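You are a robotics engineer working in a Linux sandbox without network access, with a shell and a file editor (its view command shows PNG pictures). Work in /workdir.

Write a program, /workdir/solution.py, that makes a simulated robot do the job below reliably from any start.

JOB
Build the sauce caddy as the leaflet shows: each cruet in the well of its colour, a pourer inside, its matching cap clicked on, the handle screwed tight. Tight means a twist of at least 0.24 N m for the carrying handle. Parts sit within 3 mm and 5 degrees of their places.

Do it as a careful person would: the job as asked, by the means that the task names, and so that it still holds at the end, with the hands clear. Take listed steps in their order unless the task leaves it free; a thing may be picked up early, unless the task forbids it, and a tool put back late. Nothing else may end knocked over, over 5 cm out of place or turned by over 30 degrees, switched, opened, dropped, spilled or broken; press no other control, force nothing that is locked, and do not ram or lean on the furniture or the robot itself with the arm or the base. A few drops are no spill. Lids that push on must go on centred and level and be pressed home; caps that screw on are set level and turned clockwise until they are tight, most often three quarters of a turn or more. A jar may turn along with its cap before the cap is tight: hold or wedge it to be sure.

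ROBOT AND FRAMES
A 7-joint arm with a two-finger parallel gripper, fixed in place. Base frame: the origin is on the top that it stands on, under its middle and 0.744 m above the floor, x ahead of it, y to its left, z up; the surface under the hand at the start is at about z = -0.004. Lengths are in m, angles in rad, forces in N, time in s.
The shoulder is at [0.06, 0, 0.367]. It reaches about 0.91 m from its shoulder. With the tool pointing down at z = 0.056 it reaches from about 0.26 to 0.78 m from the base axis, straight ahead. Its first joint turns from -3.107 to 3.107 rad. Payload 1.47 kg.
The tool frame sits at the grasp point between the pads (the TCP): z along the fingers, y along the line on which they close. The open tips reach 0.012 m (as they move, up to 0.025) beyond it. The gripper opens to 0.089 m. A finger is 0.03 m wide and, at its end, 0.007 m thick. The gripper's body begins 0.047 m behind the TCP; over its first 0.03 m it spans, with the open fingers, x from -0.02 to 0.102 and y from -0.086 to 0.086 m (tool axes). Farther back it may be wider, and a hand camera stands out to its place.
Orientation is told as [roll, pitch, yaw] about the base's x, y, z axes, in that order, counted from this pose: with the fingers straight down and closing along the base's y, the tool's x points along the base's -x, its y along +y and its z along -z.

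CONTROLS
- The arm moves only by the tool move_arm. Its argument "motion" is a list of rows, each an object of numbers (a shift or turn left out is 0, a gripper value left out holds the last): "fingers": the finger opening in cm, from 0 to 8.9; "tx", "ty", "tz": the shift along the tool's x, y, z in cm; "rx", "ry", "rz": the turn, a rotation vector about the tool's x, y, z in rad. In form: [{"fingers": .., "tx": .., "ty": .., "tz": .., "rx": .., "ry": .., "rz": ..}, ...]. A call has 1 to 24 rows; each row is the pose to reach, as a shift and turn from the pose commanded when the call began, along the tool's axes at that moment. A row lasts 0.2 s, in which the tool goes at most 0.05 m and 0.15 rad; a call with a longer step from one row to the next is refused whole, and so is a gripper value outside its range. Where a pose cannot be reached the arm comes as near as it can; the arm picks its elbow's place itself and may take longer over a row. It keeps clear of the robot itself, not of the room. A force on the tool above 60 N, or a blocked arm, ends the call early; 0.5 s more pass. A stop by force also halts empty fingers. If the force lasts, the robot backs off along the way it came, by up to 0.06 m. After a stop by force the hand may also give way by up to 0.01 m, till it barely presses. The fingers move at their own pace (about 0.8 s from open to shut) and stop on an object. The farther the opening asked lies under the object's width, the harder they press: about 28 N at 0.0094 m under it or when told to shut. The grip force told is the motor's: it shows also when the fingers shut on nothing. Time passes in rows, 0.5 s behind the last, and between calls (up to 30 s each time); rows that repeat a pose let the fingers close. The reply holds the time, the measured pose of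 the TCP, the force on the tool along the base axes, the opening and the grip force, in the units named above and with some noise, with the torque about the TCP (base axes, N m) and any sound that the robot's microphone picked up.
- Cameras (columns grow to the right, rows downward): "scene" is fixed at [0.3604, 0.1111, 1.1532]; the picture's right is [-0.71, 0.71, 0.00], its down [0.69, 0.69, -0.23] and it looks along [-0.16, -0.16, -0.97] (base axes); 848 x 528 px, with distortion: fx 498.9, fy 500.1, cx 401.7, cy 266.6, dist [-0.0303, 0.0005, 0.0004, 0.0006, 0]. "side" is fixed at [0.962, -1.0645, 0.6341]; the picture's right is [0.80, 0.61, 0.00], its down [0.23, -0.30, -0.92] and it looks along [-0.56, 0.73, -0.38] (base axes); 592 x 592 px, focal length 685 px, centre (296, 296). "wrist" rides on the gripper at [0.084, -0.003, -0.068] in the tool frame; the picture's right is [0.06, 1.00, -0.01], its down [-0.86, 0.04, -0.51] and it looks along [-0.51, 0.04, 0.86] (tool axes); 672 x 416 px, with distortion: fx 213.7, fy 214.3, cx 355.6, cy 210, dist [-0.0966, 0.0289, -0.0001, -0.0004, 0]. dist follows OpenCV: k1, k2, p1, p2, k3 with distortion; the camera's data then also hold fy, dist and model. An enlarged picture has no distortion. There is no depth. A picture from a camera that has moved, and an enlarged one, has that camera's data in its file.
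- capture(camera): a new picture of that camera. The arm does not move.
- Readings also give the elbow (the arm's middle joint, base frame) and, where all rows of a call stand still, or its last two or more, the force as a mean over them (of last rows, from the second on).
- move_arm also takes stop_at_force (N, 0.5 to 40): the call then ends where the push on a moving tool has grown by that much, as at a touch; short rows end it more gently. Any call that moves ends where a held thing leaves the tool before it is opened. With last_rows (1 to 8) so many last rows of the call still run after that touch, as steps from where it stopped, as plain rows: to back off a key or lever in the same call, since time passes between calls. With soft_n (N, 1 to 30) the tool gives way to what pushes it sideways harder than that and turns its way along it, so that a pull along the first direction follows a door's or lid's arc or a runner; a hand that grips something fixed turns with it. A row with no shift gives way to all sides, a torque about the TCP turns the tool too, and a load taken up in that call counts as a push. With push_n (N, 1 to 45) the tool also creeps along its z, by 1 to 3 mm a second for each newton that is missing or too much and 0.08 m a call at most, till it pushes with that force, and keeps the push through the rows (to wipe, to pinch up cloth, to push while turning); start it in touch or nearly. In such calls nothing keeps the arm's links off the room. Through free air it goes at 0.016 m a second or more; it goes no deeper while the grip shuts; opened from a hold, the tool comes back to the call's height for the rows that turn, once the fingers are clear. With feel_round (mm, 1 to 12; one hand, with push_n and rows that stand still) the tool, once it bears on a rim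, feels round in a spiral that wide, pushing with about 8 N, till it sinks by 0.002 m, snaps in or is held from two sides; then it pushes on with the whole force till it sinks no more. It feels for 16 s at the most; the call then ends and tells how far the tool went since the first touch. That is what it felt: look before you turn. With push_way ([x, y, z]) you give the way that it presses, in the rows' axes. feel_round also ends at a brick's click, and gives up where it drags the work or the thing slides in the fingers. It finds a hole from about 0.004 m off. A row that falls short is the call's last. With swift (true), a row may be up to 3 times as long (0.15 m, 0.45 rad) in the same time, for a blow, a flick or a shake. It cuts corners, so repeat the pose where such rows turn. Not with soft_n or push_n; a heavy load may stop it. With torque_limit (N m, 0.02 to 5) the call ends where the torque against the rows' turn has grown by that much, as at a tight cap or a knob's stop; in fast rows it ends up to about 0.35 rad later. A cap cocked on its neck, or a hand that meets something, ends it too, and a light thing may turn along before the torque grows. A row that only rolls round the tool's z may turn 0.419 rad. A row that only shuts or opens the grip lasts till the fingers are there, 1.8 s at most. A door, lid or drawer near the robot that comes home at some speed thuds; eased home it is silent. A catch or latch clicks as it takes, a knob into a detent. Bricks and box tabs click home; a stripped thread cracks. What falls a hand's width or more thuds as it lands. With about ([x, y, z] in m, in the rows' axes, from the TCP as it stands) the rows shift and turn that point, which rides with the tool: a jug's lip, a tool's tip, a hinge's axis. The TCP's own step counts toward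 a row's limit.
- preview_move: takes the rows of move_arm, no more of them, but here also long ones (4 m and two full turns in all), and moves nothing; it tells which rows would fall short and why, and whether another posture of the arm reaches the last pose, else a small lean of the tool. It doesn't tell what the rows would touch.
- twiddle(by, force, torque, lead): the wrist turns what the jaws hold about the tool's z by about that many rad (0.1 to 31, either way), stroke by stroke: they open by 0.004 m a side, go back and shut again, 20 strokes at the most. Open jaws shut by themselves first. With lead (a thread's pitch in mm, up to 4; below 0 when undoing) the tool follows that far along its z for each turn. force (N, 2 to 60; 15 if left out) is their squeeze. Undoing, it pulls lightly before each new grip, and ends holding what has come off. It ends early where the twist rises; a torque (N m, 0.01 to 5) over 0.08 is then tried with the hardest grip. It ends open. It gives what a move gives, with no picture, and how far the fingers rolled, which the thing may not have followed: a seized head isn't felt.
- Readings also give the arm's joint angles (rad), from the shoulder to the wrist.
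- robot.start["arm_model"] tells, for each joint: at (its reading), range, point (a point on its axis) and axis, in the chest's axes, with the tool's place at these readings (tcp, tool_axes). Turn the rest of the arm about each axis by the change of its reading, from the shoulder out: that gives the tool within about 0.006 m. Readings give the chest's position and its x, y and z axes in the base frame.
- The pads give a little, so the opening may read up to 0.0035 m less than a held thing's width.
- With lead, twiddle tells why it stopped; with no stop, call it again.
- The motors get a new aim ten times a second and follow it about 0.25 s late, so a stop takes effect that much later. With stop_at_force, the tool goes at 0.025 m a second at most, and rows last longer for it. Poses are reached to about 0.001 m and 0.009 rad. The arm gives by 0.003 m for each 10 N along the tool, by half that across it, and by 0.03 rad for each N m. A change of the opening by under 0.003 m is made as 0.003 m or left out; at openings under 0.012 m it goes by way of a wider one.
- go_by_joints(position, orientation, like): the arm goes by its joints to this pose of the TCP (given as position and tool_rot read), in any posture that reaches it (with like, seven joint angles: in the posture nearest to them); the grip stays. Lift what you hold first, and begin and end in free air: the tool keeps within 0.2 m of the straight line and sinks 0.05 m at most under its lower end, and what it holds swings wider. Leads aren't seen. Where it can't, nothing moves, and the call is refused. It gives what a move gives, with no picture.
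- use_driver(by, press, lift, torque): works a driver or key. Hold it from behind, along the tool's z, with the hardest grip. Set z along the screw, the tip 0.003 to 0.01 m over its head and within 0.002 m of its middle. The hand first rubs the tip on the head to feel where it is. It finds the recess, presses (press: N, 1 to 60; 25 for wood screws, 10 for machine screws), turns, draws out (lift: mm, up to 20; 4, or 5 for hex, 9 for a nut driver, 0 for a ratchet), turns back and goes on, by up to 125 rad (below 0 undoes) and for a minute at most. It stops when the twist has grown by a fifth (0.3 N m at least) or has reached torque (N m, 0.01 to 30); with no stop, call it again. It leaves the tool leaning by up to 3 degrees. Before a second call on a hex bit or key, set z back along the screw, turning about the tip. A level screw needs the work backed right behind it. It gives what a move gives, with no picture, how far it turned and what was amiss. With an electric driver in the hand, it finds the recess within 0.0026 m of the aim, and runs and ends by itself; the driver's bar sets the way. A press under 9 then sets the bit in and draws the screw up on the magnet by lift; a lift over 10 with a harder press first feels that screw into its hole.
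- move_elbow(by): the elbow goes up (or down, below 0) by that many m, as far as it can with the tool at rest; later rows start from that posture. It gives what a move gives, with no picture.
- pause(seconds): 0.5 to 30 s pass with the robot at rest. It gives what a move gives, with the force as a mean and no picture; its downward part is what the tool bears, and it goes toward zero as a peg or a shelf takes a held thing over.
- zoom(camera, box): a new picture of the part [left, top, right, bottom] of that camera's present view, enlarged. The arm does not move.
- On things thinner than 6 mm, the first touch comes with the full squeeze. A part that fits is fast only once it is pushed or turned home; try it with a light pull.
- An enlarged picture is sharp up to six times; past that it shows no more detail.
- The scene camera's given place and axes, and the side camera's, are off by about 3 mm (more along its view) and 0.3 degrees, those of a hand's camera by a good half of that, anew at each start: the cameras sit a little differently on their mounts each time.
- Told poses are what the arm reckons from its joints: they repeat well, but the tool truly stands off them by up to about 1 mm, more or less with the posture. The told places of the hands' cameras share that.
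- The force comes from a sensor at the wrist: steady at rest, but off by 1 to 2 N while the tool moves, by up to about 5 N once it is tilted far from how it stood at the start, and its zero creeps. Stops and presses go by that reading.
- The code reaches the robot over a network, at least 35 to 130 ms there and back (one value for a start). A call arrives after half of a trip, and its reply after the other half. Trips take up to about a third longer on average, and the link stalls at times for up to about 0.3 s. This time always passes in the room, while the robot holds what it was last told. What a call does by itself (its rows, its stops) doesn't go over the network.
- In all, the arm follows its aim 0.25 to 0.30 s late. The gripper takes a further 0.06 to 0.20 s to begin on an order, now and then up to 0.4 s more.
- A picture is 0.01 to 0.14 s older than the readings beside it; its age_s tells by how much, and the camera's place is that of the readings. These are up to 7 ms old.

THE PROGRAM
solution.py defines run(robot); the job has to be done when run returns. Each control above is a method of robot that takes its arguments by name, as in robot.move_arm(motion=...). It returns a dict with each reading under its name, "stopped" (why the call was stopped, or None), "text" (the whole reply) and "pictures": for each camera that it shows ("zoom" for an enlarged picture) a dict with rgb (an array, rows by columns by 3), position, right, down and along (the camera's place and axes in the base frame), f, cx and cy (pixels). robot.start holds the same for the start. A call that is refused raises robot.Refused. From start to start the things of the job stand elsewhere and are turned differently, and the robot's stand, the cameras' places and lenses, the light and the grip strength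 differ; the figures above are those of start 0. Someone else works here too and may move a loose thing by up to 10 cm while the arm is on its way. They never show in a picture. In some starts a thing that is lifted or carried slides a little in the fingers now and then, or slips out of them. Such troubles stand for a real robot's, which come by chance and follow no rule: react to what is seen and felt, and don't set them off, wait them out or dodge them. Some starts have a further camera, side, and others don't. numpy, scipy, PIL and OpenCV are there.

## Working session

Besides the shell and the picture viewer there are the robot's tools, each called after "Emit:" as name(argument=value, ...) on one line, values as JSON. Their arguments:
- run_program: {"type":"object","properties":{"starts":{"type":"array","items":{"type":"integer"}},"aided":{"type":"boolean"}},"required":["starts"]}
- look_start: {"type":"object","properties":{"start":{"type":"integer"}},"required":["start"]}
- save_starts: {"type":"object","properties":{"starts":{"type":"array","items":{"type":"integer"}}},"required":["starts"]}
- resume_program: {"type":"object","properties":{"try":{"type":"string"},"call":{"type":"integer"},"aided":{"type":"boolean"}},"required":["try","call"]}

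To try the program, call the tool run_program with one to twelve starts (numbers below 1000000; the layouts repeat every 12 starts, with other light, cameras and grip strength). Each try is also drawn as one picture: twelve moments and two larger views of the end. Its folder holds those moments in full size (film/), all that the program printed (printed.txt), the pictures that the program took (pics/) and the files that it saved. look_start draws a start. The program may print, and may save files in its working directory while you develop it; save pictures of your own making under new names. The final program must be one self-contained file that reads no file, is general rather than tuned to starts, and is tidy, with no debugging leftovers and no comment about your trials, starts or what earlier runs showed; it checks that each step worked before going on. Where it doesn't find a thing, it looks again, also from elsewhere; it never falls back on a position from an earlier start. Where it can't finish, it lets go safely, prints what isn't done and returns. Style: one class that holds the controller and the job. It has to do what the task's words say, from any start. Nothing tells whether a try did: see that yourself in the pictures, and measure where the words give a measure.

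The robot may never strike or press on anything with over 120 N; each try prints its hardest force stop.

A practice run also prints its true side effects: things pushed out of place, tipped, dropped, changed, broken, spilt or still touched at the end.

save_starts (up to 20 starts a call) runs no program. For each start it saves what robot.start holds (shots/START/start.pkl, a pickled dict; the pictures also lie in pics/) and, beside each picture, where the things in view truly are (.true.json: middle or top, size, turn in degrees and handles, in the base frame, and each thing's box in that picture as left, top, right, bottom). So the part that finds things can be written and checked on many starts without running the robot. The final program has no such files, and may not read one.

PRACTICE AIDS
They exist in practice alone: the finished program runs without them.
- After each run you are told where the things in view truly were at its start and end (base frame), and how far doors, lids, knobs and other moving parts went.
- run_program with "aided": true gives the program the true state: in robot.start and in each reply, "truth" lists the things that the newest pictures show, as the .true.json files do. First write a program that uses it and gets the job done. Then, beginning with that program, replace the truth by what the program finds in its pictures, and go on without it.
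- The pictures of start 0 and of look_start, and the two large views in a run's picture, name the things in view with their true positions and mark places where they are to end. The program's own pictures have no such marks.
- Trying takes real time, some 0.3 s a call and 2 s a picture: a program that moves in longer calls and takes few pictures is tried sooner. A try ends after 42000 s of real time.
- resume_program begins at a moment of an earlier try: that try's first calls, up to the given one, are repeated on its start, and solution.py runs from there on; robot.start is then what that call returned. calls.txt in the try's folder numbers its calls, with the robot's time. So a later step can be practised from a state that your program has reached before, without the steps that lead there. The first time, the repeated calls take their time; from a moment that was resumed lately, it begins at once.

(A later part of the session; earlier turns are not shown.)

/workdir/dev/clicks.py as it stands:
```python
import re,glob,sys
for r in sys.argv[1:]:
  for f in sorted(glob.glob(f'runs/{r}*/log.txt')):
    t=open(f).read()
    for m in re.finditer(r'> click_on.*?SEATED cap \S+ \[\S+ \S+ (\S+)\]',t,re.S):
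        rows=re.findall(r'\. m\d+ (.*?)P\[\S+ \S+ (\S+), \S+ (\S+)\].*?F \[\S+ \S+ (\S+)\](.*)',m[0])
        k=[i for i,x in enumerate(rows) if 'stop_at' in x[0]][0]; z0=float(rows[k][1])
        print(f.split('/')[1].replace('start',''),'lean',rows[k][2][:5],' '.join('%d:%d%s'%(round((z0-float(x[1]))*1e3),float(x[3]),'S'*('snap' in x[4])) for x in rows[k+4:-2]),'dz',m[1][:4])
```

```bash
cd /workdir && grep -n "clicks_home\|over_seat\|def click_on\|give=" solution.py | head -20
```

```text
252:    def press(self, force, give=0.005):
1331:        if not self.clicks_home(part, seat):
1332:            self.go(self.raised(self.tool, 0.06 if self.over_seat(part, seat) else 0.02), 0.01)
1432:    def over_seat(self, part, seat):
1567:    def click_on(self, cap):
1580:    def clicks_home(self, part, seat):
1582:        if part.kind != "cap" or not self.over_seat(part, seat) or (part.pose - self.base.pose @ seat)[2, 3] > 0.01:
1599:                fell_on_seat = part.lost and self.over_seat(part, seat)
1617:        if not (self.clicks_home(part, seat) or self.insert(seat, may_detour)):
1704:for _n in 'sort_out is_seated height_over_seat final_check'.split(): _wrap(_n,False)
1784:    rd,pr,co,aw,ch=b.read,b.press,b.click_on,b.awkwardness,b.clicks_home; T=[None]; LEAN=dict(green=0.4,red=-0.2,yellow=-0.4,black=-0.2,white=0.2); C=[None]; R=[]; SKIP={'red'}; H=[0]
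1801:    b.read=read; b.click_on=click; b.clicks_home=home; b.press=lambda f,*a:pr(f if T[0] is not None or H[0] else 8,*a)
```

Emit:
run_program(starts=[88210,177,178])

```text
start 88210: the program ran to its end; ended at 785 s after 611 calls; force stops 0; side effects: none; picture: runs/040_start88210/film.png
truly, at the start (base frame, m): round caddy base middle [0.33, -0.128, 0.031], turned -9.0 degrees; steel sleeve middle [0.174, -0.241, 0.008], turned -11.0 degrees; five-ring guard middle [0.368, -0.403, 0.004], turned -99.0 degrees; white cruet middle [0.44, 0.134, 0.032], turned -22.0 degrees; pourer middle [0.175, -0.415, 0.01], turned 64.0 degrees; black cruet middle [0.33, 0.004, 0.032], turned -115.0 degrees; pourer middle [0.252, -0.006, 0.01], turned -55.0 degrees; yellow cruet middle [0.165, 0.113, 0.032], turned -11.0 degrees; pourer middle [0.283, -0.271, 0.01], turned 163.0 degrees; red cruet middle [0.403, 0.28, 0.032], turned -16.0 degrees; pourer middle [0.229, -0.433, 0.01], turned 14.0 degrees; green cruet middle [0.304, 0.069, 0.032], turned -84.0 degrees; pourer middle [0.146, -0.164, 0.01], turned -103.0 degrees; carrying handle middle [0.196, -0.32, 0.011], turned 41.0 degrees; white cruet cap middle [0.405, -0.021, 0.012], turned 91.0 degrees; black cruet cap middle [0.107, -0.349, 0.012], turned -118.0 degrees
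truly, at the end (base frame, m): round caddy base middle [0.33, -0.128, 0.031], turned -9.0 degrees; steel sleeve middle [0.174, -0.241, 0.008], turned -11.0 degrees; five-ring guard middle [0.368, -0.403, 0.004], turned -99.0 degrees; white cruet middle [0.339, -0.074, 0.049], turned -128.0 degrees; pourer middle [0.339, -0.075, 0.089], turned 40.0 degrees; black cruet middle [0.282, -0.104, 0.049], turned -88.0 degrees; pourer middle [0.383, -0.12, 0.089], turned -171.0 degrees; yellow cruet middle [0.292, -0.167, 0.049], turned 172.0 degrees; pourer middle [0.355, -0.177, 0.089], turned -144.0 degrees; red cruet middle [0.355, -0.177, 0.049], turned -35.0 degrees; pourer middle [0.281, -0.104, 0.089], turned -3.0 degrees; green cruet middle [0.384, -0.12, 0.049], turned 129.0 degrees; pourer middle [0.292, -0.167, 0.089], turned -79.0 degrees; carrying handle middle [0.196, -0.32, 0.011], turned 41.0 degrees; white cruet cap middle [0.339, -0.074, 0.093], turned 32.0 degrees; black cruet cap middle [0.282, -0.104, 0.093], turned -137.0 degrees
Trying again: the cruet slipped out of the fingers.
Trying again: the cap did not click.

start 177: the program ran to its end; ended at 870 s after 632 calls; force stops 0; side effects: none; picture: runs/040_start177/film.png
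truly, at the start (base frame, m): round caddy base middle [0.31, 0.123, 0.038], turned -32.0 degrees; steel sleeve middle [0.158, 0.064, 0.012], turned 101.0 degrees; five-ring guard middle [0.534, -0.042, 0.007], turned -32.0 degrees; white cruet middle [0.27, 0.349, 0.039], turned -29.0 degrees; pourer middle [0.497, -0.255, 0.014], turned 154.0 degrees; black cruet middle [0.178, 0.16, 0.039], turned 105.0 degrees; pourer middle [-0.044, 0.376, 0.014], turned -70.0 degrees; yellow cruet middle [0.17, 0.38, 0.039], turned -46.0 degrees; pourer middle [0.4, -0.171, 0.014], turned -14.0 degrees; red cruet middle [0.214, -0.171, 0.039], turned 69.0 degrees; pourer middle [0.161, 0.433, 0.014], turned 152.0 degrees; green cruet middle [0.157, 0.266, 0.039], turned -118.0 degrees; pourer middle [0.437, 0.204, 0.014], turned -41.0 degrees; carrying handle middle [0.23, -0.055, 0.016], turned -31.0 degrees; white cruet cap middle [0.493, -0.172, 0.016], turned -72.0 degrees; black cruet cap middle [0.211, 0.232, 0.016], turned -75.0 degrees
truly, at the end (base frame, m): round caddy base middle [0.31, 0.123, 0.038], turned -32.0 degrees; steel sleeve middle [0.158, 0.064, 0.012], turned 101.0 degrees; five-ring guard middle [0.534, -0.042, 0.007], turned -32.0 degrees; white cruet middle [0.342, 0.176, 0.058], turned -65.0 degrees; pourer middle [0.271, 0.17, 0.103], turned -108.0 degrees; black cruet middle [0.271, 0.17, 0.058], turned -157.0 degrees; yellow cruet middle [0.254, 0.101, 0.058], turned 63.0 degrees; pourer middle [0.315, 0.062, 0.103], turned 42.0 degrees; red cruet middle [0.316, 0.062, 0.058], turned -76.0 degrees; green cruet middle [0.371, 0.109, 0.058], turned -159.0 degrees; pourer middle [0.37, 0.109, 0.103], turned -42.0 degrees; carrying handle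 middle [0.23, -0.055, 0.016], turned -31.0 degrees; white cruet cap middle [0.342, 0.176, 0.107], turned 75.0 degrees; black cruet cap middle [0.271, 0.17, 0.107], turned 166.0 degrees; yellow cruet cap middle [0.254, 0.101, 0.107], turned -57.0 degrees; red cruet cap middle [0.316, 0.062, 0.107], turned -124.0 degrees
Trying again: the pourer is not where it was.
Trying again: the cap did not click.

start 178: the program ran to its end; ended at 719 s after 553 calls; force stops 0; side effects: none; picture: runs/040_start178/film.png
truly, at the start (base frame, m): round caddy base middle [0.33, -0.128, 0.031], turned -9.0 degrees; steel sleeve middle [0.174, -0.241, 0.008], turned -11.0 degrees; five-ring guard middle [0.368, -0.403, 0.004], turned -99.0 degrees; white cruet middle [0.439, 0.134, 0.032], turned -22.0 degrees; pourer middle [0.175, -0.415, 0.01], turned 64.0 degrees; black cruet middle [0.33, 0.005, 0.032], turned -115.0 degrees; pourer middle [0.252, -0.006, 0.01], turned -55.0 degrees; yellow cruet middle [0.164, 0.113, 0.032], turned -11.0 degrees; pourer middle [0.283, -0.271, 0.01], turned 163.0 degrees; red cruet middle [0.403, 0.28, 0.032], turned -15.0 degrees; pourer middle [0.229, -0.433, 0.01], turned 14.0 degrees; green cruet middle [0.304, 0.069, 0.032], turned -84.0 degrees; pourer middle [0.146, -0.164, 0.01], turned -103.0 degrees; carrying handle middle [0.196, -0.321, 0.011], turned 41.0 degrees; white cruet cap middle [0.405, -0.021, 0.012], turned 91.0 degrees; black cruet cap middle [0.107, -0.349, 0.012], turned -118.0 degrees
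truly, at the end (base frame, m): round caddy base middle [0.33, -0.128, 0.031], turned -9.0 degrees; steel sleeve middle [0.174, -0.241, 0.008], turned -11.0 degrees; five-ring guard middle [0.368, -0.403, 0.004], turned -99.0 degrees; white cruet middle [0.339, -0.073, 0.049], turned 64.0 degrees; pourer middle [0.339, -0.073, 0.089], turned 140.0 degrees; black cruet middle [0.281, -0.104, 0.049], turned -47.0 degrees; pourer middle [0.384, -0.12, 0.089], turned -176.0 degrees; yellow cruet middle [0.292, -0.166, 0.049], turned 178.0 degrees; pourer middle [0.353, -0.176, 0.089], turned 158.0 degrees; red cruet middle [0.354, -0.176, 0.049], turned -51.0 degrees; pourer middle [0.281, -0.104, 0.089], turned 6.0 degrees; green cruet middle [0.384, -0.12, 0.049], turned -172.0 degrees; pourer middle [0.293, -0.166, 0.089], turned -173.0 degrees; carrying handle middle [0.196, -0.321, 0.011], turned 41.0 degrees; white cruet cap middle [0.339, -0.073, 0.093], turned -32.0 degrees; black cruet cap middle [0.281, -0.104, 0.093], turned -104.0 degrees
Trying again: the cap did not click.
```

```bash
cd /workdir && grep -h "CLICK" runs/040*/log.txt | cut -c1-200; python3 dev/clicks.py 040 | cut -c1-200; for s in 88210 177 178; do echo == $s; grep -A48 "did not click" runs/040_start$s/log.txt | cut -c1-170 | grep -v " fit \|confirm" | tail -32 | head -26; done
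```

```text
 607.9 #416  CLICK green [0.29, 0.4] 16:7,-5 22:6,-2 24:4,-4 26:4,-2 True
 703.4 #498  CLICK red [0.15, -0.2] 10:7,-3 15:4,-4 19:5,-2 21:4,-2 26:4,-2 30:5,-2 35:3,-1 35:5,-1 True
 758.2 #540  CLICK yellow [-0.15, -0.41] 11:12,2 17:6,1 23:5,1 26:4,1 32:4,0 34:3,-1 True
 810.0 #582  CLICK black [0.47, -0.2] 14:6,-1 19:2,-4 21:3,-2 26:3,-2 30:4,0 33:4,-0 True
 868.1 #629  CLICK white [-2.25, 0.0] 13:-5,3 17:-2,4 21:-1,3 25:-1,3 29:2,3 33:1,2 35:1,2 37:4,0 True
 509.3 #368  CLICK green [-1.64, 0.4] 14:-2,-1 16:-2,0 21:-1,4 26:-2,5 30:-1,4 34:-1,3 35:0,4 41:-0,2 True
 615.0 #460  CLICK yellow [0.01, -0.4] 11:5,7 13:4,8 18:1,5 23:-1,4 28:-0,4 31:1,3 True
 666.1 #507  CLICK black [0.01, -0.2] 11:-1,11 16:1,6 18:2,3 24:-1,1 28:1,2 32:1,1 33:1,1 True
 717.0 #550  CLICK white [0.9, 0.0] 13:-4,2 15:-0,3 21:-2,2 24:-1,0 29:-2,1 31:0,1 35:-1,1 True
 549.6 #397  CLICK green [-2.08, 0.4] 11:2,2 16:3,0 20:2,2 25:0,0 29:1,1 33:2,2 37:1,0 True
 639.2 #478  CLICK red [1.68, -0.2] 13:-4,-2 15:-4,-0 19:-4,-1 24:-1,-1 28:-0,-2 30:-3,-1 33:-3,-1 True
 682.9 #518  CLICK yellow [0.29, -0.4] 10:3,-0 15:-0,-1 18:2,-1 23:1,-2 28:2,-1 31:1,-1 34:-1,-0 True
 734.7 #565  CLICK black [0.15, -0.2] 10:7,-0 12:2,-1 19:4,-1 22:2,-2 26:4,-2 27:2,-3 True
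 783.1 #608  CLICK white [-0.3, 0.0] 14:-4,7 16:-1,2 21:-3,2 25:-2,0 30:-2,1 35:-1,1 38:-4,1 True
040_177 lean 0.403 0:24 1:26S dz 0.32
040_177 lean -0.20 1:19 1:21 1:26 1:30 1:35 3:35S dz -0.4
040_177 lean -0.41 0:23 0:26 0:32 2:34S dz -0.1
040_177 lean -0.19 1:19 1:21 1:26 1:30 2:33S dz 0.32
040_177 lean 0.002 0:17 0:21 0:25 0:29 0:33 0:35 1:37S dz 0.33
040_178 lean 0.401 1:16 2:21 2:26 2:30 2:34 2:35 3:41S dz 1.96
040_178 lean -0.39 1:18 1:23 2:28 3:31S dz 0.05
040_178 lean -0.19 1:18 1:24 1:28 2:32 2:33S dz 0.85
040_178 lean 0.002 0:15 0:21 0:24 1:29 1:31 1:35S dz 1.03
040_88210 lean 0.403 1:16 1:20 1:25 2:29 2:33 3:37S dz 0.08
040_88210 lean -0.19 0:15 1:19 1:24 1:28 2:30 2:33S dz -0.0
040_88210 lean -0.40 1:18 2:23 2:28 2:31 3:34S dz 0.66
040_88210 lean -0.20 0:19 1:22 2:26 2:27S dz -0.3
040_88210 lean 0.004 1:16 1:21 1:25 1:30 1:35 2:38S dz 0.28
== 88210
 601.9 #442   . m1  P[0.356, -0.178, 0.115, 0.608, 0.004] g29.6 F [-3.7, 2.1, 18.6] Mz -0.03 q -0.6 0.1 0.0 2.7 -0.0 0.4 0.6 ;  
 602.7 #443   . m1  P[0.356, -0.178, 0.115, 0.608, 0.011] g29.6 F [-2.1, 1.3, 19.7] Mz -0.03 q -0.6 0.1 0.0 2.7 -0.0 0.3 0.6 ;  
 603.5 #444   . m1  P[0.355, -0.178, 0.114, 0.607, 0.014] g29.6 F [-1.4, 1.3, 21.0] Mz -0.03 q -0.6 0.1 0.0 2.7 -0.0 0.3 0.6 ;  
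 604.2 #445   . m1  P[0.356, -0.178, 0.112, 0.609, 0.014] g29.6 F [-1.3, 0.4, 21.9] Mz -0.02 q -0.6 0.1 0.0 2.7 -0.0 0.3 0.6 ;  
 605.0 #446   . m1  P[0.355, -0.177, 0.111, 0.608, 0.016] g29.6 F [-0.4, -0.1, 22.1] Mz -0.03 q -0.6 0.1 0.0 2.7 -0.0 0.3 0.6 ;  
 605.8 #447   . m1  P[0.355, -0.178, 0.108, 0.607, 0.016] g29.6 F [-0.3, -0.1, 22.8] Mz -0.02 q -0.6 0.1 0.0 2.7 -0.0 0.3 0.6 ;  
 606.6 #448   . m1  P[0.355, -0.178, 0.109, 0.607, 0.003] g29.6 F [-0.3, 0.1, 0.8] Mz -0.03 q -0.6 0.1 0.0 2.7 -0.0 0.3 0.6 ;  
 607.4 #449   . m6  P[0.356, -0.177, 0.169, 0.608, 0.003] g29.6 F [-0.1, -0.1, -0.6] Mz -0.03 q -0.6 -0.1 0.0 2.7 -0.0 0.6 0.6 ;  
 609.2 #450   . m2  P[0.356, -0.178, 0.209, 0.608, 0.002] g29.6 F [-0.3, 0.1, -0.3] Mz -0.04 q -0.5 -0.2 0.0 2.7 -0.0 0.7 0.6 ;  
 610.3 #451   GRIP view118 cap 0.6216 [0.4987, 0.577, 6.6822] 0.0001
 610.3 #451  < pick True
 610.3 #451  > insert P[0.017, -0.052, 0.081, 0.878, 3.142] True
 610.3 #452   POSE P[0.354, -0.177, 0.107, 1.65, -0.007] cost 1.5079 1.5079
 610.3 #453   . m15  P[0.354, -0.177, 0.155, 1.648, -0.009] g29.6 F [-0.2, 0.0, -0.3] Mz -0.03 q -0.6 -0.1 0.1 2.7 0.0 0.5 1.6 ;  
 614.4 #455   GRIP view120 cap 0.5658 [0.3309, 0.1964, 0.2507] 0.0
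 614.4 #456   . m1  P[0.356, -0.178, 0.149, 1.645, -0.005] g29.6 F [-0.2, 0.1, -0.2] Mz -0.03 q -0.6 -0.0 0.1 2.7 0.0 0.5 1.6 ;  
 615.9 #457   . m1 {'stop_at_force': 6} P[0.354, -0.178, 0.136, 1.643, -0.005] g29.6 F [0.0, -0.3, -0.1] Mz -0.03 q -0.6 -0.0 0.1 2.7 0.0 0.4 1.6 ;  
 617.0 #458   . m13 {'stop_at_force': 5} P[0.355, -0.178, 0.109, 1.651, -0.009] g29.6 F [-0.1, 0.1, 1.4] Mz -0.04 q -0.6 0.1 0.1 2.7 0.0 0.3 1.6 ; STOP stopped in row 12:
 619.9 #458   SHORT cap [0.0717, -0.442, 1.3695]
 619.9 #458  < insert True
 619.9 #459  . m1  P[0.355, -0.179, 0.109, 1.651, -0.009] g29.6 F [-1.2, 0.8, 5.0] Mz -0.04 q -0.6 0.1 0.1 2.7 -0.0 0.3 1.6 ;  
 620.7 #460  . m1  P[0.355, -0.178, 0.108, 1.652, -0.007] g29.6 F [-1.8, 0.9, 9.2] Mz -0.04 q -0.6 0.1 0.1 2.7 -0.0 0.3 1.7 ;  
 621.5 #461  . m1  P[0.355, -0.178, 0.109, 1.652, -0.01] g29.6 F [-0.3, 0.2, 1.0] Mz -0.04 q -0.6 0.1 0.1 2.7 0.0 0.3 1.6 ;  
 622.3 #462  . m1  P[0.355, -0.178, 0.109, 1.652, -0.01] g41.1 F [-0.1, -0.5, 0.1] Mz -0.04 q -0.6 0.1 0.1 2.7 0.0 0.3 1.6 ;  
 623.2 #463  . m3  P[0.356, -0.178, 0.148, 1.654, -0.012] g41.1 F [-0.1, 0.0, -0.3] Mz -0.05 q -0.6 -0.0 0.1 2.7 0.0 0.5 1.6 ;  
 624.4 #464  . m4  P[0.355, -0.178, 0.148, 1.654, -0.196] g41.1 F [-0.3, -0.2, -0.2] Mz -0.04 q -0.6 -0.0 0.0 2.7 0.4 0.5 1.2 ;  
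== 177
 663.5 #462   . m1  P[0.317, 0.062, 0.132, -0.891, -0.197] g33.3 F [-2.8, -1.2, 21.0] Mz 0.03 q 0.3 -0.1 0.1 2.9 -0.3 0.6 -0.6 ;  
 664.3 #463   . m1  P[0.317, 0.062, 0.132, -0.892, -0.196] g33.3 F [-4.0, 0.5, 26.3] Mz 0.03 q 0.3 -0.1 0.1 2.9 -0.3 0.6 -0.6 ;  
 665.1 #464   . m1  P[0.317, 0.062, 0.132, -0.894, -0.196] g33.3 F [-3.6, -1.1, 31.3] Mz 0.03 q 0.3 -0.1 0.1 2.9 -0.3 0.6 -0.6 ;  
 666.0 #465   . m1  P[0.317, 0.063, 0.13, -0.89, -0.192] g33.3 F [-2.6, -1.0, 31.1] Mz 0.02 q 0.3 -0.1 0.1 2.9 -0.3 0.6 -0.6 ;  
 666.8 #466   . m1  P[0.317, 0.062, 0.129, -0.894, -0.188] g33.3 F [-1.4, 0.5, 31.6] Mz 0.01 q 0.3 -0.1 0.1 2.9 -0.3 0.6 -0.6 ;  
 667.6 #467   . m1  P[0.317, 0.062, 0.127, -0.895, -0.188] g33.3 F [-0.7, 1.3, 31.5] Mz 0.00 q 0.3 -0.1 0.1 2.9 -0.3 0.5 -0.6 ;  
 668.4 #468   . m1  P[0.317, 0.062, 0.127, -0.894, -0.2] g33.3 F [-0.3, -0.4, 1.4] Mz 0.02 q 0.3 -0.1 0.1 2.9 -0.3 0.6 -0.6 ;  
 669.2 #469   . m6  P[0.316, 0.062, 0.187, -0.893, -0.202] g33.3 F [-0.8, -0.3, -0.1] Mz 0.03 q 0.3 -0.3 0.0 2.8 -0.2 0.8 -0.7 ;  
 671.1 #470   . m3  P[0.32, 0.068, 0.225, -0.871, -0.2] g33.3 F [-0.4, -0.1, -0.1] Mz 0.02 q 0.3 -0.4 0.1 2.8 -0.1 1.0 -0.7 ;  
 672.3 #471   GRIP view118 cap 0.6352 [0.2883, -0.2998, 5.704] 0.0001
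 672.3 #471  < pick True
 672.3 #471  > insert P[-0.05, -0.036, 0.091, 0.318, 3.142] True
 672.3 #472   POSE P[0.316, 0.062, 0.126, 0.15, -0.209] cost 2.4227 2.4227
 672.3 #473   . m21  P[0.317, 0.061, 0.181, 0.147, -0.204] g33.3 F [-0.3, -0.1, -0.3] Mz 0.01 q 0.1 -0.3 0.1 2.8 0.1 0.9 0.1 ;  
 677.7 #475   GRIP view120 cap 0.6473 [-0.3685, 0.2408, -0.4898] 0.0003
 677.7 #476   . m1  P[0.318, 0.062, 0.174, 0.146, -0.211] g33.3 F [-0.3, -0.4, 0.0] Mz 0.00 q 0.1 -0.2 0.1 2.8 0.1 0.8 0.1 ;  
 679.4 #477   . m1 {'stop_at_force': 6} P[0.317, 0.061, 0.159, 0.155, -0.206] g33.3 F [-0.3, -0.1, 0.3] Mz 0.02 q 0.1 -0.2 0.1 2.8 0.1 0.8 0.1 ;  
 680.5 #478   . m14 {'stop_at_force': 5} P[0.318, 0.062, 0.127, 0.154, -0.207] g33.3 F [-0.9, -0.1, 1.1] Mz 0.03 q 0.1 -0.1 0.1 2.8 0.1 0.6 0.1 ; STOP stopped in row 13: 
 683.8 #478   SHORT cap [0.466, 0.5976, 0.4977]
 683.8 #478  < insert True
 683.8 #479  . m1  P[0.318, 0.062, 0.127, 0.151, -0.204] g33.3 F [-1.3, 0.3, 5.3] Mz 0.03 q 0.1 -0.1 0.1 2.8 0.1 0.6 0.1 ;  
 684.6 #480  . m1  P[0.318, 0.062, 0.127, 0.151, -0.206] g33.3 F [-2.8, 0.1, 11.5] Mz 0.03 q 0.1 -0.1 0.1 2.8 0.1 0.6 0.1 ;  
 685.4 #481  . m1  P[0.318, 0.062, 0.127, 0.152, -0.208] g33.3 F [-0.8, -0.1, 0.9] Mz 0.02 q 0.1 -0.1 0.1 2.8 0.1 0.6 0.1 ;  
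 686.2 #482  . m1  P[0.318, 0.062, 0.127, 0.152, -0.208] g45.1 F [-0.4, 0.0, 0.0] Mz 0.02 q 0.1 -0.1 0.1 2.8 0.1 0.6 0.1 ;  
 687.5 #483  . m3  P[0.318, 0.062, 0.167, 0.152, -0.206] g45.1 F [-0.3, -0.3, 0.1] Mz 0.00 q 0.1 -0.2 0.1 2.8 0.1 0.8 0.1 ;  
 688.7 #484  . m1  P[0.318, 0.062, 0.167, 0.144, -0.199] g45.1 F [-0.6, -0.3, 0.1] Mz 0.00 q 0.1 -0.2 0.1 2.8 0.1 0.8 0.1 ;  
== 178
 554.9 #407   . m4 {'stop_at_force': 6} P[0.355, -0.177, 0.146, 1.95, 0.002] g48.1 F [0.4, 0.4, -0.2] Mz 0.00 q -0.6 -0.0 0.1 2.7 0.0 0.5 1.9 ;  
 558.5 #409   . m4 {'stop_at_force': 6} P[0.355, -0.177, 0.116, 1.953, 0.0] g48.1 F [0.0, 0.7, 0.0] Mz 0.00 q -0.6 0.1 0.1 2.7 -0.0 0.4 2.0 ;  
 560.4 #410   . m1  P[0.355, -0.177, 0.116, 1.952, 0.0] g29.6 F [-0.1, 0.6, -0.1] Mz 0.00 q -0.6 0.1 0.1 2.7 -0.0 0.4 2.0 ;  
 561.6 #411   . m1  P[0.356, -0.177, 0.116, 1.953, 0.0] g29.6 F [-0.7, 1.1, 4.4] Mz -0.01 q -0.6 0.1 0.1 2.7 -0.0 0.4 2.0 ;  
 562.5 #412   . m1  P[0.356, -0.177, 0.116, 1.952, 0.0] g29.6 F [-1.5, 2.2, 9.6] Mz -0.01 q -0.6 0.1 0.1 2.7 -0.0 0.4 2.0 ;  
 563.3 #413   . m1  P[0.356, -0.177, 0.116, 1.952, -0.002] g29.6 F [-1.0, 1.5, 13.2] Mz -0.01 q -0.6 0.1 0.1 2.7 -0.0 0.4 2.0 ;  
 564.1 #414   . m1  P[0.356, -0.177, 0.116, 1.952, -0.002] g29.6 F [-2.2, 2.1, 18.1] Mz 0.00 q -0.6 0.1 0.1 2.7 -0.0 0.4 2.0 ;  
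 564.9 #415   . m1  P[0.356, -0.177, 0.116, 1.953, -0.002] g29.6 F [-2.0, 1.2, 19.9] Mz -0.01 q -0.6 0.1 0.1 2.7 -0.0 0.4 2.0 ;  
 565.7 #416   . m1  P[0.356, -0.177, 0.115, 1.953, -0.002] g29.6 F [-2.1, 1.7, 24.1] Mz -0.01 q -0.6 0.1 0.1 2.7 -0.0 0.3 2.0 ;  
 566.5 #417   . m1  P[0.356, -0.177, 0.115, 1.952, -0.005] g29.6 F [-1.0, 2.3, 27.8] Mz 0.00 q -0.6 0.1 0.1 2.7 -0.0 0.3 2.0 ;  
 567.3 #418   . m1  P[0.353, -0.176, 0.109, 1.95, -0.002] g29.6 F [-0.5, 1.3, 20.1] Mz -0.03 q -0.6 0.1 0.1 2.7 -0.0 0.3 2.0 ;  heard: snap
 568.1 #419   . m1  P[0.353, -0.176, 0.109, 1.95, -0.0] g29.6 F [0.4, 0.2, 0.9] Mz 0.00 q -0.6 0.1 0.1 2.7 -0.0 0.3 2.0 ;  
 569.0 #419  < pick True
 569.0 #420  . m1  P[0.353, -0.176, 0.109, 1.95, 0.0] g41.6 F [0.1, 0.4, 0.5] Mz 0.00 q -0.6 0.1 0.1 2.7 -0.0 0.3 2.0 ;  
 570.2 #421  . m3  P[0.353, -0.176, 0.169, 1.951, -0.0] g41.6 F [0.3, 0.5, -0.1] Mz -0.01 q -0.6 -0.1 0.1 2.7 0.0 0.6 1.9 ;  
 571.4 #423  SEATED cap 0.8486 [-1.1967, 0.1775, 0.046] 0.0078
 571.4 #423 > install cap yellow
 571.4 #423  > pick cap/yellow@[383.2, -255.7, -4.3] P[-0.044, -0.032, 0.081, 0.299, 3.142]
 571.4 #424   POSE P[0.383, -0.256, 0.033, 0.45, 0.0] cost 2.1272 2.1272
 571.4 #425   . m12  P[0.384, -0.256, 0.14, 0.451, -0.005] g47.6 F [0.1, 0.7, -0.3] Mz 0.00 q -0.7 0.2 0.0 2.5 0.0 0.5 0.4 ;  
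 576.5 #426   . m1  P[0.383, -0.256, 0.134, 0.453, 0.002] g47.6 F [0.2, 0.3, -0.1] Mz 0.00 q -0.7 0.2 0.0 2.5 -0.0 0.5 0.5 ;  
 577.3 #428   . m4 {'stop_at_force': 6} P[0.382, -0.256, 0.064, 0.445, 0.004] g47.6 F [0.1, 0.8, 0.1] Mz 0.01 q -0.7 0.4 0.0 2.5 0.0 0.3 0.4 ;  
 580.8 #430   . m4 {'stop_at_force': 6} P[0.383, -0.256, 0.033, 0.448, 0.004] g47.6 F [0.3, 0.8, 0.0] Mz 0.00 q -0.7 0.5 0.0 2.4 0.0 0.2 0.4 ;  
 582.8 #431   . m1  P[0.384, -0.256, 0.033, 0.449, -0.002] g29.6 F [0.6, 0.6, 0.3] Mz 0.00 q -0.7 0.5 -0.0 2.4 0.0 0.2 0.4 ;  
 584.0 #432   . m3  P[0.383, -0.256, 0.054, 0.448, -0.005] g29.6 F [0.3, 0.3, -0.3] Mz -0.01 q -0.7 0.4 0.0 2.4 0.0 0.3 0.4 ;  
 585.2 #433   . m3  P[0.383, -0.256, 0.093, 0.446, -0.003] g29.6 F [0.2, 0.5, -0.4] Mz 0.00 q -0.7 0.3 -0.0 2.5 0.0 0.4 0.4 ;  
```

```bash
cd /workdir && cat src/30_vision.py
```

```text
    # ------------------------------------------------------------------ pictures

    def view_of(self, picture):
        """A picture with its camera and its colour gradients."""
        told = np.eye(4)
        told[:3] = np.column_stack([picture[key] for key in ("right", "down", "along", "position")])
        rgb = np.ascontiguousarray(picture["rgb"], np.uint8)
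        slopes = self.slopes(rgb)
        grain = max(19.0, float(np.median(np.linalg.norm(slopes[0][::3, ::3], axis=2))))
        return SimpleNamespace(
            rgb=rgb, slopes=np.int16(slopes), grain=grain, field=self.edge_field(slopes, grain),
            told=told, tool=self.tool, gap=self.gap,
            focal=np.array([picture["f"], picture.get("fy", picture["f"])]),
            centre=np.array([picture["cx"], picture["cy"]]) - 0.5,
            dist=picture.get("dist"), size=np.array(rgb.shape[1::-1]))

    def look(self, point, span):
        """An enlarged picture of the wrist camera that is about span (m) high at the point."""
        whole = self.first_view
        point = self.apply(whole.tool @ np.linalg.inv(self.tool), point)
        power = np.clip(whole.size[1] / span / self.pixels_per_metre(whole, point), 1.05, 6)
        half = whole.size / power / 2
        middle = np.clip(self.project(whole, point), half, whole.size - half)
        reply = self.robot.zoom(camera="wrist", box=np.r_[middle - half, middle + half].tolist())
        return self.view_of(reply["pictures"]["zoom"])

    @staticmethod
    def slopes(rgb):
        """The colour gradients along the columns and the rows, in 64ths of a level for each pixel."""
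        smooth = cv2.GaussianBlur(np.float32(rgb), (0, 0), 0.7)
        return [cv2.Scharr(smooth, cv2.CV_32F, dx, 1 - dx, scale=2) for dx in (1, 0)]

    @staticmethod
    def edge_field(slopes, grain):
        """Per pixel, how plain an edge is (0 to 1) times the cosine and sine of twice its normal's angle."""
        gx, gy = slopes
        xx, yy, xy = (gx * gx).sum(2), (gy * gy).sum(2), (gx * gy).sum(2)
        size = np.sqrt(xx + yy)
        ridge = np.clip(size - cv2.GaussianBlur(size, (0, 0), 2.5) - 0.5 * grain, 0, None)
        plain = ridge / (ridge + 1.5 * grain + 0.1 * size) / (xx + yy + 1e-6)
        return cv2.GaussianBlur(np.dstack([(xx - yy) * plain, 2 * xy * plain]), (0, 0), 0.6)

    @staticmethod
    def sample(image, pixels):
        """The image's values at a (rows, columns, 2) array of pixel places."""
        return np.float32(cv2.remap(image, np.float32(pixels), None, cv2.INTER_LINEAR, borderMode=cv2.BORDER_REPLICATE))

    def camera(self, view):
        return view.told @ self.mount_fix

    def project(self, view, points, camera=None):
        camera = self.camera(view) if camera is None else camera
        local = (points - camera[:3, 3]) @ camera[:3, :3]
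        flat = local[..., :2] / np.maximum(local[..., 2:], 1e-3)
        if view.dist is not None:
            r2 = np.minimum((flat ** 2).sum(-1, keepdims=True), 4.0)
            flat = flat * (1 + r2 * (view.dist[0] + r2 * view.dist[1]))
        return flat * view.focal + view.centre

    def in_sight(self, view, points):
        """Which points lie inside the picture and are not hidden by the hand."""
        pixels = self.project(view, points)
        seen = ((pixels > 3) & (pixels < view.size - 4)).all(-1)
        to_tool = np.linalg.inv(view.tool)
        eye = self.apply(to_tool, self.camera(view)[:3, 3])
        rays = self.apply(to_tool, points) - eye + 1e-9
        for low, high in self.finger_boxes(view.gap):
            a, b = (low - 0.001 - eye) / rays, (high + 0.001 - eye) / rays
            enter, leave = np.minimum(a, b).max(-1), np.maximum(a, b).min(-1)
            seen &= ~((enter < leave) & (enter < 1) & (leave > 0))
        return seen

    # ------------------------------------------------------------------ edge models

    @staticmethod
    def solid_edges(solid, eye, pitch):
        """Points and directions along a solid's rims and its outline as seen from the eye (mm)."""
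        origin = np.array([*solid.get("at", (0, 0)), 0.0])
        eye = eye - origin
        points, ways = [], []
        profile = np.array([(0, solid["wall"][0][1]), *solid["wall"], (0, solid["wall"][-1][1])])
        bends = [(*profile[k], np.diff(profile[k - 1:k + 2], axis=0)) for k in range(1, len(profile) - 1)
                 if np.linalg.norm(profile[k] - solid["rims"], axis=1).min() > 5.5 and profile[k, 1] > 20]
        for radius, height, faces in [(*rim, None) for rim in solid["rims"]] + bends:
            angle = np.linspace(0, 2 * np.pi, max(12, int(2 * np.pi * radius / pitch)), endpoint=False)
            if faces is not None:
                outward = eye[0] * np.cos(angle) + eye[1] * np.sin(angle) - radius
                below, above = (dz * outward - dr * (eye[2] - height) for dr, dz in faces)
                angle = angle[below * above < 0]
            cos, sin = np.cos(angle), np.sin(angle)
            points.append(np.column_stack([radius * cos, radius * sin, np.full_like(cos, height)]))
            ways.append(np.column_stack([-sin, cos, 0 * cos]))
        for (r0, z0), (r1, z1) in zip(solid["wall"], solid["wall"][1:]):
            if z1 - z0 < 2:
                continue
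            grazing = (r0 + (r1 - r0) / (z1 - z0) * (eye[2] - z0)) / (np.hypot(*eye[:2]) + 1e-6)
            if abs(grazing) < 1:
                count = int(np.ceil((z1 - z0) * np.hypot(*eye[:2]) / np.linalg.norm(eye) / pitch))
                share = (np.arange(count)[:, None] + 0.5) / count
                for angle in np.arctan2(eye[1], eye[0]) + np.array([-1, 1]) * np.arccos(grazing):
                    a, b = (np.array([r * np.cos(angle), r * np.sin(angle), z]) for r, z in ((r0, z0), (r1, z1)))
                    points.append(a + share * (b - a))
                    ways.append(np.tile((b - a) / np.linalg.norm(b - a), (count, 1)))
        return np.vstack(points) + origin, np.vstack(ways)

    @staticmethod
    def hidden_by(kind, points, eye, skin=-0.15):
        """Which points a part hides from the eye; both in its own frame (mm)."""
        rays = eye - points
        rays /= np.linalg.norm(rays, axis=1, keepdims=True)
        steps = np.r_[0.8, 1.5, 2.5, np.arange(4, 30, 2.0), np.arange(30, 170, 4.0)]
        path = (points[:, None] + rays[:, None] * steps[:, None]).reshape(-1, 3)
        inside = np.zeros(len(path), bool)
        for solid in SHAPES[kind]:
            wall, (x, y) = np.array(solid["wall"]), solid.get("at", (0, 0))
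            near = np.flatnonzero((path[:, 2] > wall[0, 1] - skin) & (path[:, 2] < wall[-1, 1] + skin))
            radius, height = np.hypot(path[near, 0] - x, path[near, 1] - y), path[near, 2]
            solid_there = radius < np.interp(height, wall[:, 1], wall[:, 0]) + skin
            if "bore" in solid:
                bore = np.array(solid["bore"])
                solid_there &= radius > np.interp(height, bore[:, 1], bore[:, 0], -1, -1) - skin
            inside[near[solid_there]] = True
        return inside.reshape(len(points), len(steps)).any(1)

    def pieces(self, part):
        """A part by itself or, for the base, with all that has been put on it."""
        riders = [rider for rider in self.parts if part.kind == "base" and rider.seat is not None]
        return [part] + [SimpleNamespace(kind=rider.kind, pose=part.pose @ rider.seat) for rider in riders]

    def unhidden(self, points, lens, parts):
        """Which points none of the parts hides from the lens."""
        keep = np.ones(len(points), bool)
        for part in parts:
            if keep.any() and np.linalg.norm(part.pose[:2, 3] - points[:, :2].mean(0)) < 0.13:
                local = self.apply(np.linalg.inv(part.pose), np.vstack([lens, points[keep]])) / (self.scale * 1e-3)
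                keep[keep] = ~self.hidden_by(part.kind, local[1:], local[0], skin=0.3)
        return keep

    def edges_seen(self, view, part, others=()):
        """The edge points of a part that the view can show, their directions (part's frame, m) and their share."""
        unit, lens, pieces = self.scale * 1e-3, self.camera(view)[:3, 3], self.pieces(part)
        points, ways, count = [], [], 0
        for piece in pieces:
            eye = self.apply(np.linalg.inv(piece.pose), lens) / unit
            pitch = max(2.5 * np.linalg.norm(eye) / view.focal[0], 3.0 if len(SHAPES[part.kind]) > 1 else 0.7)
            own, along = map(np.vstack, zip(*(self.solid_edges(s, eye, pitch) for s in SHAPES[piece.kind])))
            world = self.apply(piece.pose, own * unit)
            keep = ~self.hidden_by(piece.kind, own, eye)
            keep[keep] = self.unhidden(world[keep], lens, [other for other in pieces if other is not piece])
            count += keep.sum()
            keep &= self.in_sight(view, world)
            keep[keep] = self.unhidden(world[keep], lens, others)
            points.append(world[keep])
            ways.append(along[keep] @ piece.pose[:3, :3].T)
        points = self.apply(np.linalg.inv(part.pose), np.vstack(points))
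        return points, np.vstack(ways) @ part.pose[:3, :3], len(points) / max(count, 1)

    def all_edges(self, part, lens):
        """A part's edge points and their directions in the base frame, whether hidden or not."""
        unit, points, ways = self.scale * 1e-3, [], []
        for piece in self.pieces(part):
            for solid in SHAPES[piece.kind]:
                own, along = self.solid_edges(solid, self.apply(np.linalg.inv(piece.pose), lens) / unit, 1.0)
                points.append(self.apply(piece.pose, own * unit))
                ways.append(along @ piece.pose[:3, :3].T)
        return np.vstack(points), np.vstack(ways)

    def pixels_per_metre(self, view, point):
        camera = self.camera(view)
        return view.focal[0] / max(0.02, (point - camera[:3, 3]) @ camera[:3, 2])

    def drawn(self, view, poses, points, ways):
        """Pixels and unit normals of a part's edges, for one pose or a stack of them."""
        turn = np.swapaxes(poses[..., :3, :3], -1, -2)
        world = points @ turn + poses[..., None, :3, 3]
        pixels = self.project(view, world)
        along = self.project(view, world + 1e-4 * ways @ turn) - pixels
        return pixels, along[..., ::-1] * [1, -1] / (np.linalg.norm(along, axis=-1, keepdims=True) + 1e-12)

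    def rate_poses(self, view, poses, points, ways, step):
        """How well each of many poses, about step (m) apart, lies on the picture's edges."""
        thin = slice(None, None, len(points) // 250 + 1)
        pixels, normals = self.drawn(view, poses, points[thin], ways[thin])
        blur = 0.4 * step * self.pixels_per_metre(view, self.apply(poses[0], points.mean(0)))
        field = self.sample(cv2.GaussianBlur(view.field, (0, 0), blur) if blur > 0.7 else view.field, pixels)
        nx, ny = normals[..., 0], normals[..., 1]
        return (field[..., 0] * (nx * nx - ny * ny) + field[..., 1] * 2 * nx * ny).mean(1)

    def match_edges(self, view, pose, points, ways, reach):
        """Looks across each model edge, about as far as reach (m), for the picture's edge."""
        pixels, normals = self.drawn(view, pose, points, ways)
        along = normals[:, ::-1] * [-1, 1]
        span = max(1.5, reach * self.pixels_per_metre(view, self.apply(pose, points.mean(0))))
        steps = np.arange(-np.ceil(span) - 3, np.ceil(span) + 4)
        probes = pixels[:, None] + normals[:, None] * steps[:, None]
        gx, gy = (sum(self.sample(slope, probes + k * along[:, None]) for k in (-1.5, 0, 1.5)) / 3
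                  for slope in view.slopes)
        across, lengthwise = (np.linalg.norm(gx * way[:, None, :1] + gy * way[:, None, 1:], axis=2)
                              for way in (normals, along))
        before, middle, after = across[:, 2:-4], across[:, 3:-3], across[:, 4:-2]
        plain = np.clip((middle - np.minimum(across[:, :-6], across[:, 6:])) / view.grain - 0.7, 0, None)
        plain = plain / (plain + 1.5)
        plain *= (middle >= before) & (middle > after) & (lengthwise[:, 3:-3] < 0.5 * middle)
        merit = plain * middle ** 0.25 * np.exp(-(steps[3:-3] / span) ** 2)
        pick = np.arange(len(points)), merit.argmax(1)
        bend = np.minimum(before[pick] - 2 * middle[pick] + after[pick], -1e-6)
        offsets = steps[3:-3][pick[1]] + np.clip(0.5 * (before[pick] - after[pick]) / bend, -0.5, 0.5)
        return SimpleNamespace(view=view, points=points, normals=normals,
                               pixels=pixels + normals * offsets[:, None],
                               weights=plain[pick] / (1 + (offsets / (0.7 * span)) ** 4))

    @staticmethod
    def solve(matches, draw, slack, values=None):
        """Least squares for the values that put draw(values, match) on the matched edges.

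        slack is each value's expected spread about zero.
        """
        slack = np.asarray(slack, float)
        values = np.zeros(len(slack)) if values is None else values
        for _ in range(2):
            normal, pull = np.eye(len(slack)), -values / slack
            for match in matches:
                miss, *nudged = (((match.pixels - draw(values + nudge, match)) * match.normals).sum(1)
                                 for nudge in [0, *np.diag(slack / 100)])
                slope = (miss - np.array(nudged)) * 100
                normal += (slope * match.weights / 9) @ slope.T
                pull += (slope * match.weights / 9) @ miss
            values = values + np.linalg.solve(normal, pull) * slack
        return values

    def fit(self, view, part, search=0.006, rise=0.0, tilt=0.0, others=(), trials=None, level=0.005):
        """Fits a part near its pose and gives a copy with the new pose and a score from 0 to 1.

        search is how far to slide it level first (unless trial poses are given); rise (m) and
        tilt (rad) are how far its height and its axis are expected to be off.
        """
        found = SimpleNamespace(**{**vars(part), "score": 0.0, "shown": 0.0, "match": None})
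        others = [other for other in others if other is not part]
        points, ways, _ = self.edges_seen(view, found, others)
        if len(points) < 12:
            return found
        step = max(0.0007, search / 10)
        if trials is None:
            offsets = np.arange(-round(search / step), round(search / step) + 1) * step
            trials = np.tile(part.pose, (len(offsets) ** 2, 1, 1))
            trials[:, :2, 3] += np.reshape(np.meshgrid(offsets, offsets), (2, -1)).T
        found.pose = start = trials[self.rate_poses(view, trials, points, ways, step).argmax()]
        points, ways, found.shown = self.edges_seen(view, found, others)
        if len(points) < 12:
            return found
        pivot = self.apply(start, points.mean(0))

        def moved(values):
            return self.frame(pivot + values[:3], values[3:]) @ self.frame(-pivot) @ start

        spin = 0.1 if len(SHAPES[part.kind]) > 1 or abs(start[2, 2]) < 0.9 else 0.0
        values = None
        for reach in (0.0015, 0.001, 0.001, 0.0006, 0.0006):
            values = self.solve([self.match_edges(view, found.pose, points, ways, reach)],
                                lambda x, _: self.project(view, self.apply(moved(x), points)),
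                                np.array([level, level, rise, tilt, tilt, spin]) + 1e-6, values)
            found.pose = moved(values)
        found.match = self.match_edges(view, found.pose, points, ways, 0.0007)
        found.score = float(found.match.weights.mean())
        return found

    def fit_mount(self, pose, sightings):
        """The wrist camera's true seat, the kit's size and the base's pose, from several fits of the base."""

        def draw(values, match):
            camera = self.camera(match.view) @ self.frame(values[7:10], values[10:])
            placed = pose @ self.frame(values[:3], values[3:6])
            return self.project(match.view, self.apply(placed, match.points * (1 + values[6])), camera)

        values = self.solve([sighting.match for sighting in sightings], draw,
                            [0.01] * 3 + [0.002, 0.002, 0.05, 0.03] + [0.002] * 3 + [0.004] * 3)
        self.mount_fix = self.mount_fix @ self.frame(values[7:10], values[10:])
        self.scale *= 1 + values[6]
        return pose @ self.frame(values[:3], [0, 0, values[5]])

    # ------------------------------------------------------------------ finding parts

    def resting(self, kind, place, yaw=0.0, tilt=0.0):
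        """The pose of a part that rests on the table with the middle of its axis over a place."""
        wall = np.vstack([solid["wall"] for solid in SHAPES[kind]]) * self.scale * 1e-3
        pose = self.frame(turn=yaw * UP) @ self.frame(turn=(0, tilt, 0))
        pose[:2, 3] = place[:2] - pose[:2, 2] * wall[:, 1].max() / 2
        pose[2, 3] = self.table + (wall[:, 0] * np.sin(tilt) - wall[:, 1] * np.cos(tilt)).max()
        return pose

    def length(self, kind):
        return max(solid["wall"][-1][1] for solid in SHAPES[kind]) * self.scale * 1e-3

    def middle(self, part):
        return self.apply(part.pose, UP * self.length(part.kind) / 2)

    def ring_round(self, part, radius):
        """Points on the table round a part."""
        angle = np.linspace(0, 2 * np.pi, 24, endpoint=False)
        circle = np.column_stack([np.cos(angle), np.sin(angle), 0 * angle])
        return [*self.middle(part)[:2], self.table] + radius * circle

    def unexplained(self, view, others):
        """A mask of the picture without the parts that are known."""
        mask = np.ones(view.rgb.shape[:2], np.uint8)
        for other in others:
            pixels = self.project(view, self.surface(other))
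            if other.kind != "guard" and abs(pixels).max() < 1e4:
                cv2.fillConvexPoly(mask, cv2.convexHull(np.int32(pixels.round())), 0)
        return cv2.erode(mask, np.ones((5, 5)))

    def likely_poses(self, view, kind, rest, around, radius, count, others=()):
        """The best places for a resting part, by matching its edges in the picture laid flat."""
        tilt, level = np.radians(rest[0]), self.table + rest[1] * self.scale * 1e-3
        lens, unit = self.camera(view)[:3, 3], self.scale * 1e-3
        ticks = np.linspace(-radius, radius, 60)
        area = np.column_stack([np.reshape(np.meshgrid(ticks, ticks), (2, -1)).T + around[:2], np.full(3600, level)])
        area = area[self.in_sight(view, area)]
        if len(area) < 9:
            return []
        centre = area.mean(0)
        cell = np.clip(1 / self.pixels_per_metre(view, centre), 0.001, 0.002)
        xs, ys = (np.arange(area[:, k].min() - 0.05, area[:, k].max() + 0.05, cell) for k in (0, 1))
        pixels = self.project(view, np.dstack([*np.meshgrid(xs, ys), np.full((len(ys), len(xs)), level)]))
        field = self.edge_field(self.slopes(self.sample(view.rgb, pixels)), view.grain)
        field *= ((pixels > 1) & (pixels < view.size - 2)).all(-1, keepdims=True)
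        field *= self.sample(self.unexplained(view, others), pixels)[..., None]
        lying = 0 < rest[0] < 180
        field = cv2.GaussianBlur(field, (0, 0), 1.2 if lying or len(SHAPES[kind]) > 1 else 0.6)
        yaws = (np.arange(0, 2 * np.pi, 0.1) if lying else
                np.arange(0, FIFTH, 0.04) if len(SHAPES[kind]) > 1 else np.zeros(1))
        best, best_yaw = np.zeros((2, *field.shape[:2]))
        for yaw in yaws:
            points, ways = self.all_edges(SimpleNamespace(kind=kind, pose=self.resting(kind, centre, yaw, tilt)), lens)
            keep = abs(points[:, 2] - level) < (0.7 * rest[1] if lying else 2) * unit
            if not keep.any():
                return []
            a, b = (lens[:2] + (p - lens)[:, :2] * (level - lens[2]) / (p[:, 2:] - lens[2])
                    for p in (points[keep], points[keep] + 1e-4 * ways[keep]))
            twice = 2 * np.arctan2(*(b - a).T[::-1])
            cells = np.round((a - centre[:2]) / cell).astype(int)
            half = abs(cells).max()
            response = 0
            for channel, wave in enumerate((-np.cos(twice), -np.sin(twice))):
                kernel = np.zeros((2 * half + 1, 2 * half + 1), np.float32)
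                np.add.at(kernel, (cells[:, 1] + half, cells[:, 0] + half), wave / len(wave))
                response = response + cv2.filter2D(field[..., channel], -1, kernel, borderType=cv2.BORDER_CONSTANT)
            best_yaw[response > best] = yaw
            best = np.maximum(best, response)
        best *= np.hypot(*np.meshgrid(xs - around[0], ys - around[1])) < radius
        rows, columns = np.nonzero((best == ndimage.maximum_filter(best, int(0.016 / cell))) & (best > 0.03))
        return [self.resting(kind, np.array([xs[columns[k]], ys[rows[k]]]), best_yaw[rows[k], columns[k]], tilt)
                for k in np.argsort(-best[rows, columns])[:count]]

    @staticmethod
    def tint(rgb):
        return np.log(np.float32(rgb) + 20) @ np.array([[1, 0.5, 1 / 3], [-1, 0.5, 1 / 3], [0, -1, 1 / 3]], np.float32)

    def paint(self, view, part, well=None):
        """A part's colour (or that of a well's ring) against the table, as in PAINTS."""
        unit = self.scale * 1e-3
        circles = ([(24.8, 26), (26.3, 23), (21.8, 22)] if part.kind == "base" else
                   [(21, 40), (21, 25), (17, 53.6), (14, 57.3)] if part.kind == "cruet" else
                   [(16, 12), (16, 20), (16, 27), (14, 33)])
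        angle = np.linspace(0, 2 * np.pi, 36, endpoint=False)
        x, y = (0, 0) if well is None else WELLS[well]
        points = np.vstack([np.column_stack([x + r * np.cos(angle), y + r * np.sin(angle), z + 0 * angle])
                            for r, z in circles])
        eye = self.apply(np.linalg.inv(part.pose), self.camera(view)[:3, 3]) / unit
        world = self.apply(part.pose, points * unit)
        keep = ~self.hidden_by(part.kind, points, eye) & self.in_sight(view, world)
        if keep.sum() < 10:
            return np.full(3, np.nan)
        own = np.median(self.sample(view.rgb, self.project(view, world[keep])[None])[0], axis=0)
        beside = self.project(view, self.ring_round(part, (100 if part.kind == "base" else 45) * unit))
        return self.tint(own) - self.tint(np.median(self.sample(view.rgb, beside[None])[0], axis=0))

    def appraise(self, views, seed, others):
        """A sighting as rated by all views that have it in sight, with its colours and how plain each edge point is."""
        fits = [self.fit(view, seed, 0.0025, others=others) for view in views
                if self.in_sight(view, self.middle(seed)[None])[0]]
        fits = sorted((fit for fit in fits if fit.shown > 0.5), key=lambda fit: -fit.score)
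        wells = {"base": range(5), "cruet": [None], "cap": [None]}.get(seed.kind, [])
        paints = [[self.paint(fit.match.view, fit, well) for well in wells] for fit in fits[:3]]
        return SimpleNamespace(
            kind=seed.kind, pose=seed.pose, colour=None, seat=None, lost=False,
            paint=np.ma.filled(np.ma.median(np.ma.masked_invalid(paints), axis=0), 0) if wells and fits else None,
            score=np.average([0.4] + [fit.score for fit in fits[:3]], weights=[0.3] + [fit.shown for fit in fits[:3]]),
            weights=np.concatenate([[], *(fit.match.weights for fit in fits)]))

    def best_fit(self, view, part, starts, search, **options):
        """The best of the fits from several poses."""
        return max((self.fit(view, self.posed(part, start), search, **options) for start in starts), key=self.merit)

    @staticmethod
    def merit(fit):
        return fit.score * fit.shown ** 0.5

    def fit_propped(self, seed, others):
        """Fits a resting part anew with one side raised, as when it has fallen onto something."""
        middle, view = self.middle(seed), seed.match.view
        ways = np.arctan2(*seed.pose[1::-1, 1]) + np.linspace(0, 2 * np.pi, 16 if seed.kind == "guard" else 2, False)
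        poses = [self.frame(middle, (angle * np.cos(way), angle * np.sin(way), 0)) @ self.frame(-middle) @ seed.pose
                 for way in ways for angle in np.arange(0.1, 0.6, 0.08)]
        poses = [self.raised(pose, self.table - self.surface(self.posed(seed, pose))[:, 2].min()) for pose in poses]
        for search in (0.02, 0.008, 0.003):
            seed = self.best_fit(view, seed, poses, search, rise=0.002, tilt=0.05, others=others)
            poses = self.spun(seed, 0.1)
        return seed

    def sightings(self, views, kind, around, radius, count, others=(), upset=True):
        """Where the views show a part of a kind, best first; unless upset, it rests in its usual way."""
        guesses = [(view, SimpleNamespace(kind=kind, pose=pose))
                   for view in views for rest in RESTS[kind][:None if upset else 1]
                   for pose in self.likely_poses(view, kind, rest, around, radius, count, others)]
        seeds = [self.best_fit(view, guess, self.spun(guess, 0.05 * (kind != "base")), 0.003, others=others)
                 for view, guess in guesses]
        seeds = sorted((seed for seed in seeds if seed.shown > 0.5 and seed.match), key=self.merit, reverse=True)
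        if upset and kind in ("guard", "handle") and seeds and seeds[0].score < PLAIN[kind] + 0.17:
            flat = [seed for seed in seeds if kind == "guard" or abs(seed.pose[2, 2]) < 0.1]
            seeds += [self.fit_propped(seed, others) for seed in flat[:5]]
        found = []
        for seed in sorted(seeds, key=self.merit, reverse=True):
            if seed.score > min(PLAIN[kind] - 0.12, 0.38) and not any(
                    np.linalg.norm(self.middle(seed) - self.middle(other)) < 0.008
                    and seed.pose[:3, 2] @ other.pose[:3, 2] > 0.996 for other in found):
                found.append(self.appraise(views, seed, others))
        return sorted(found, key=lambda part: -part.score)
```

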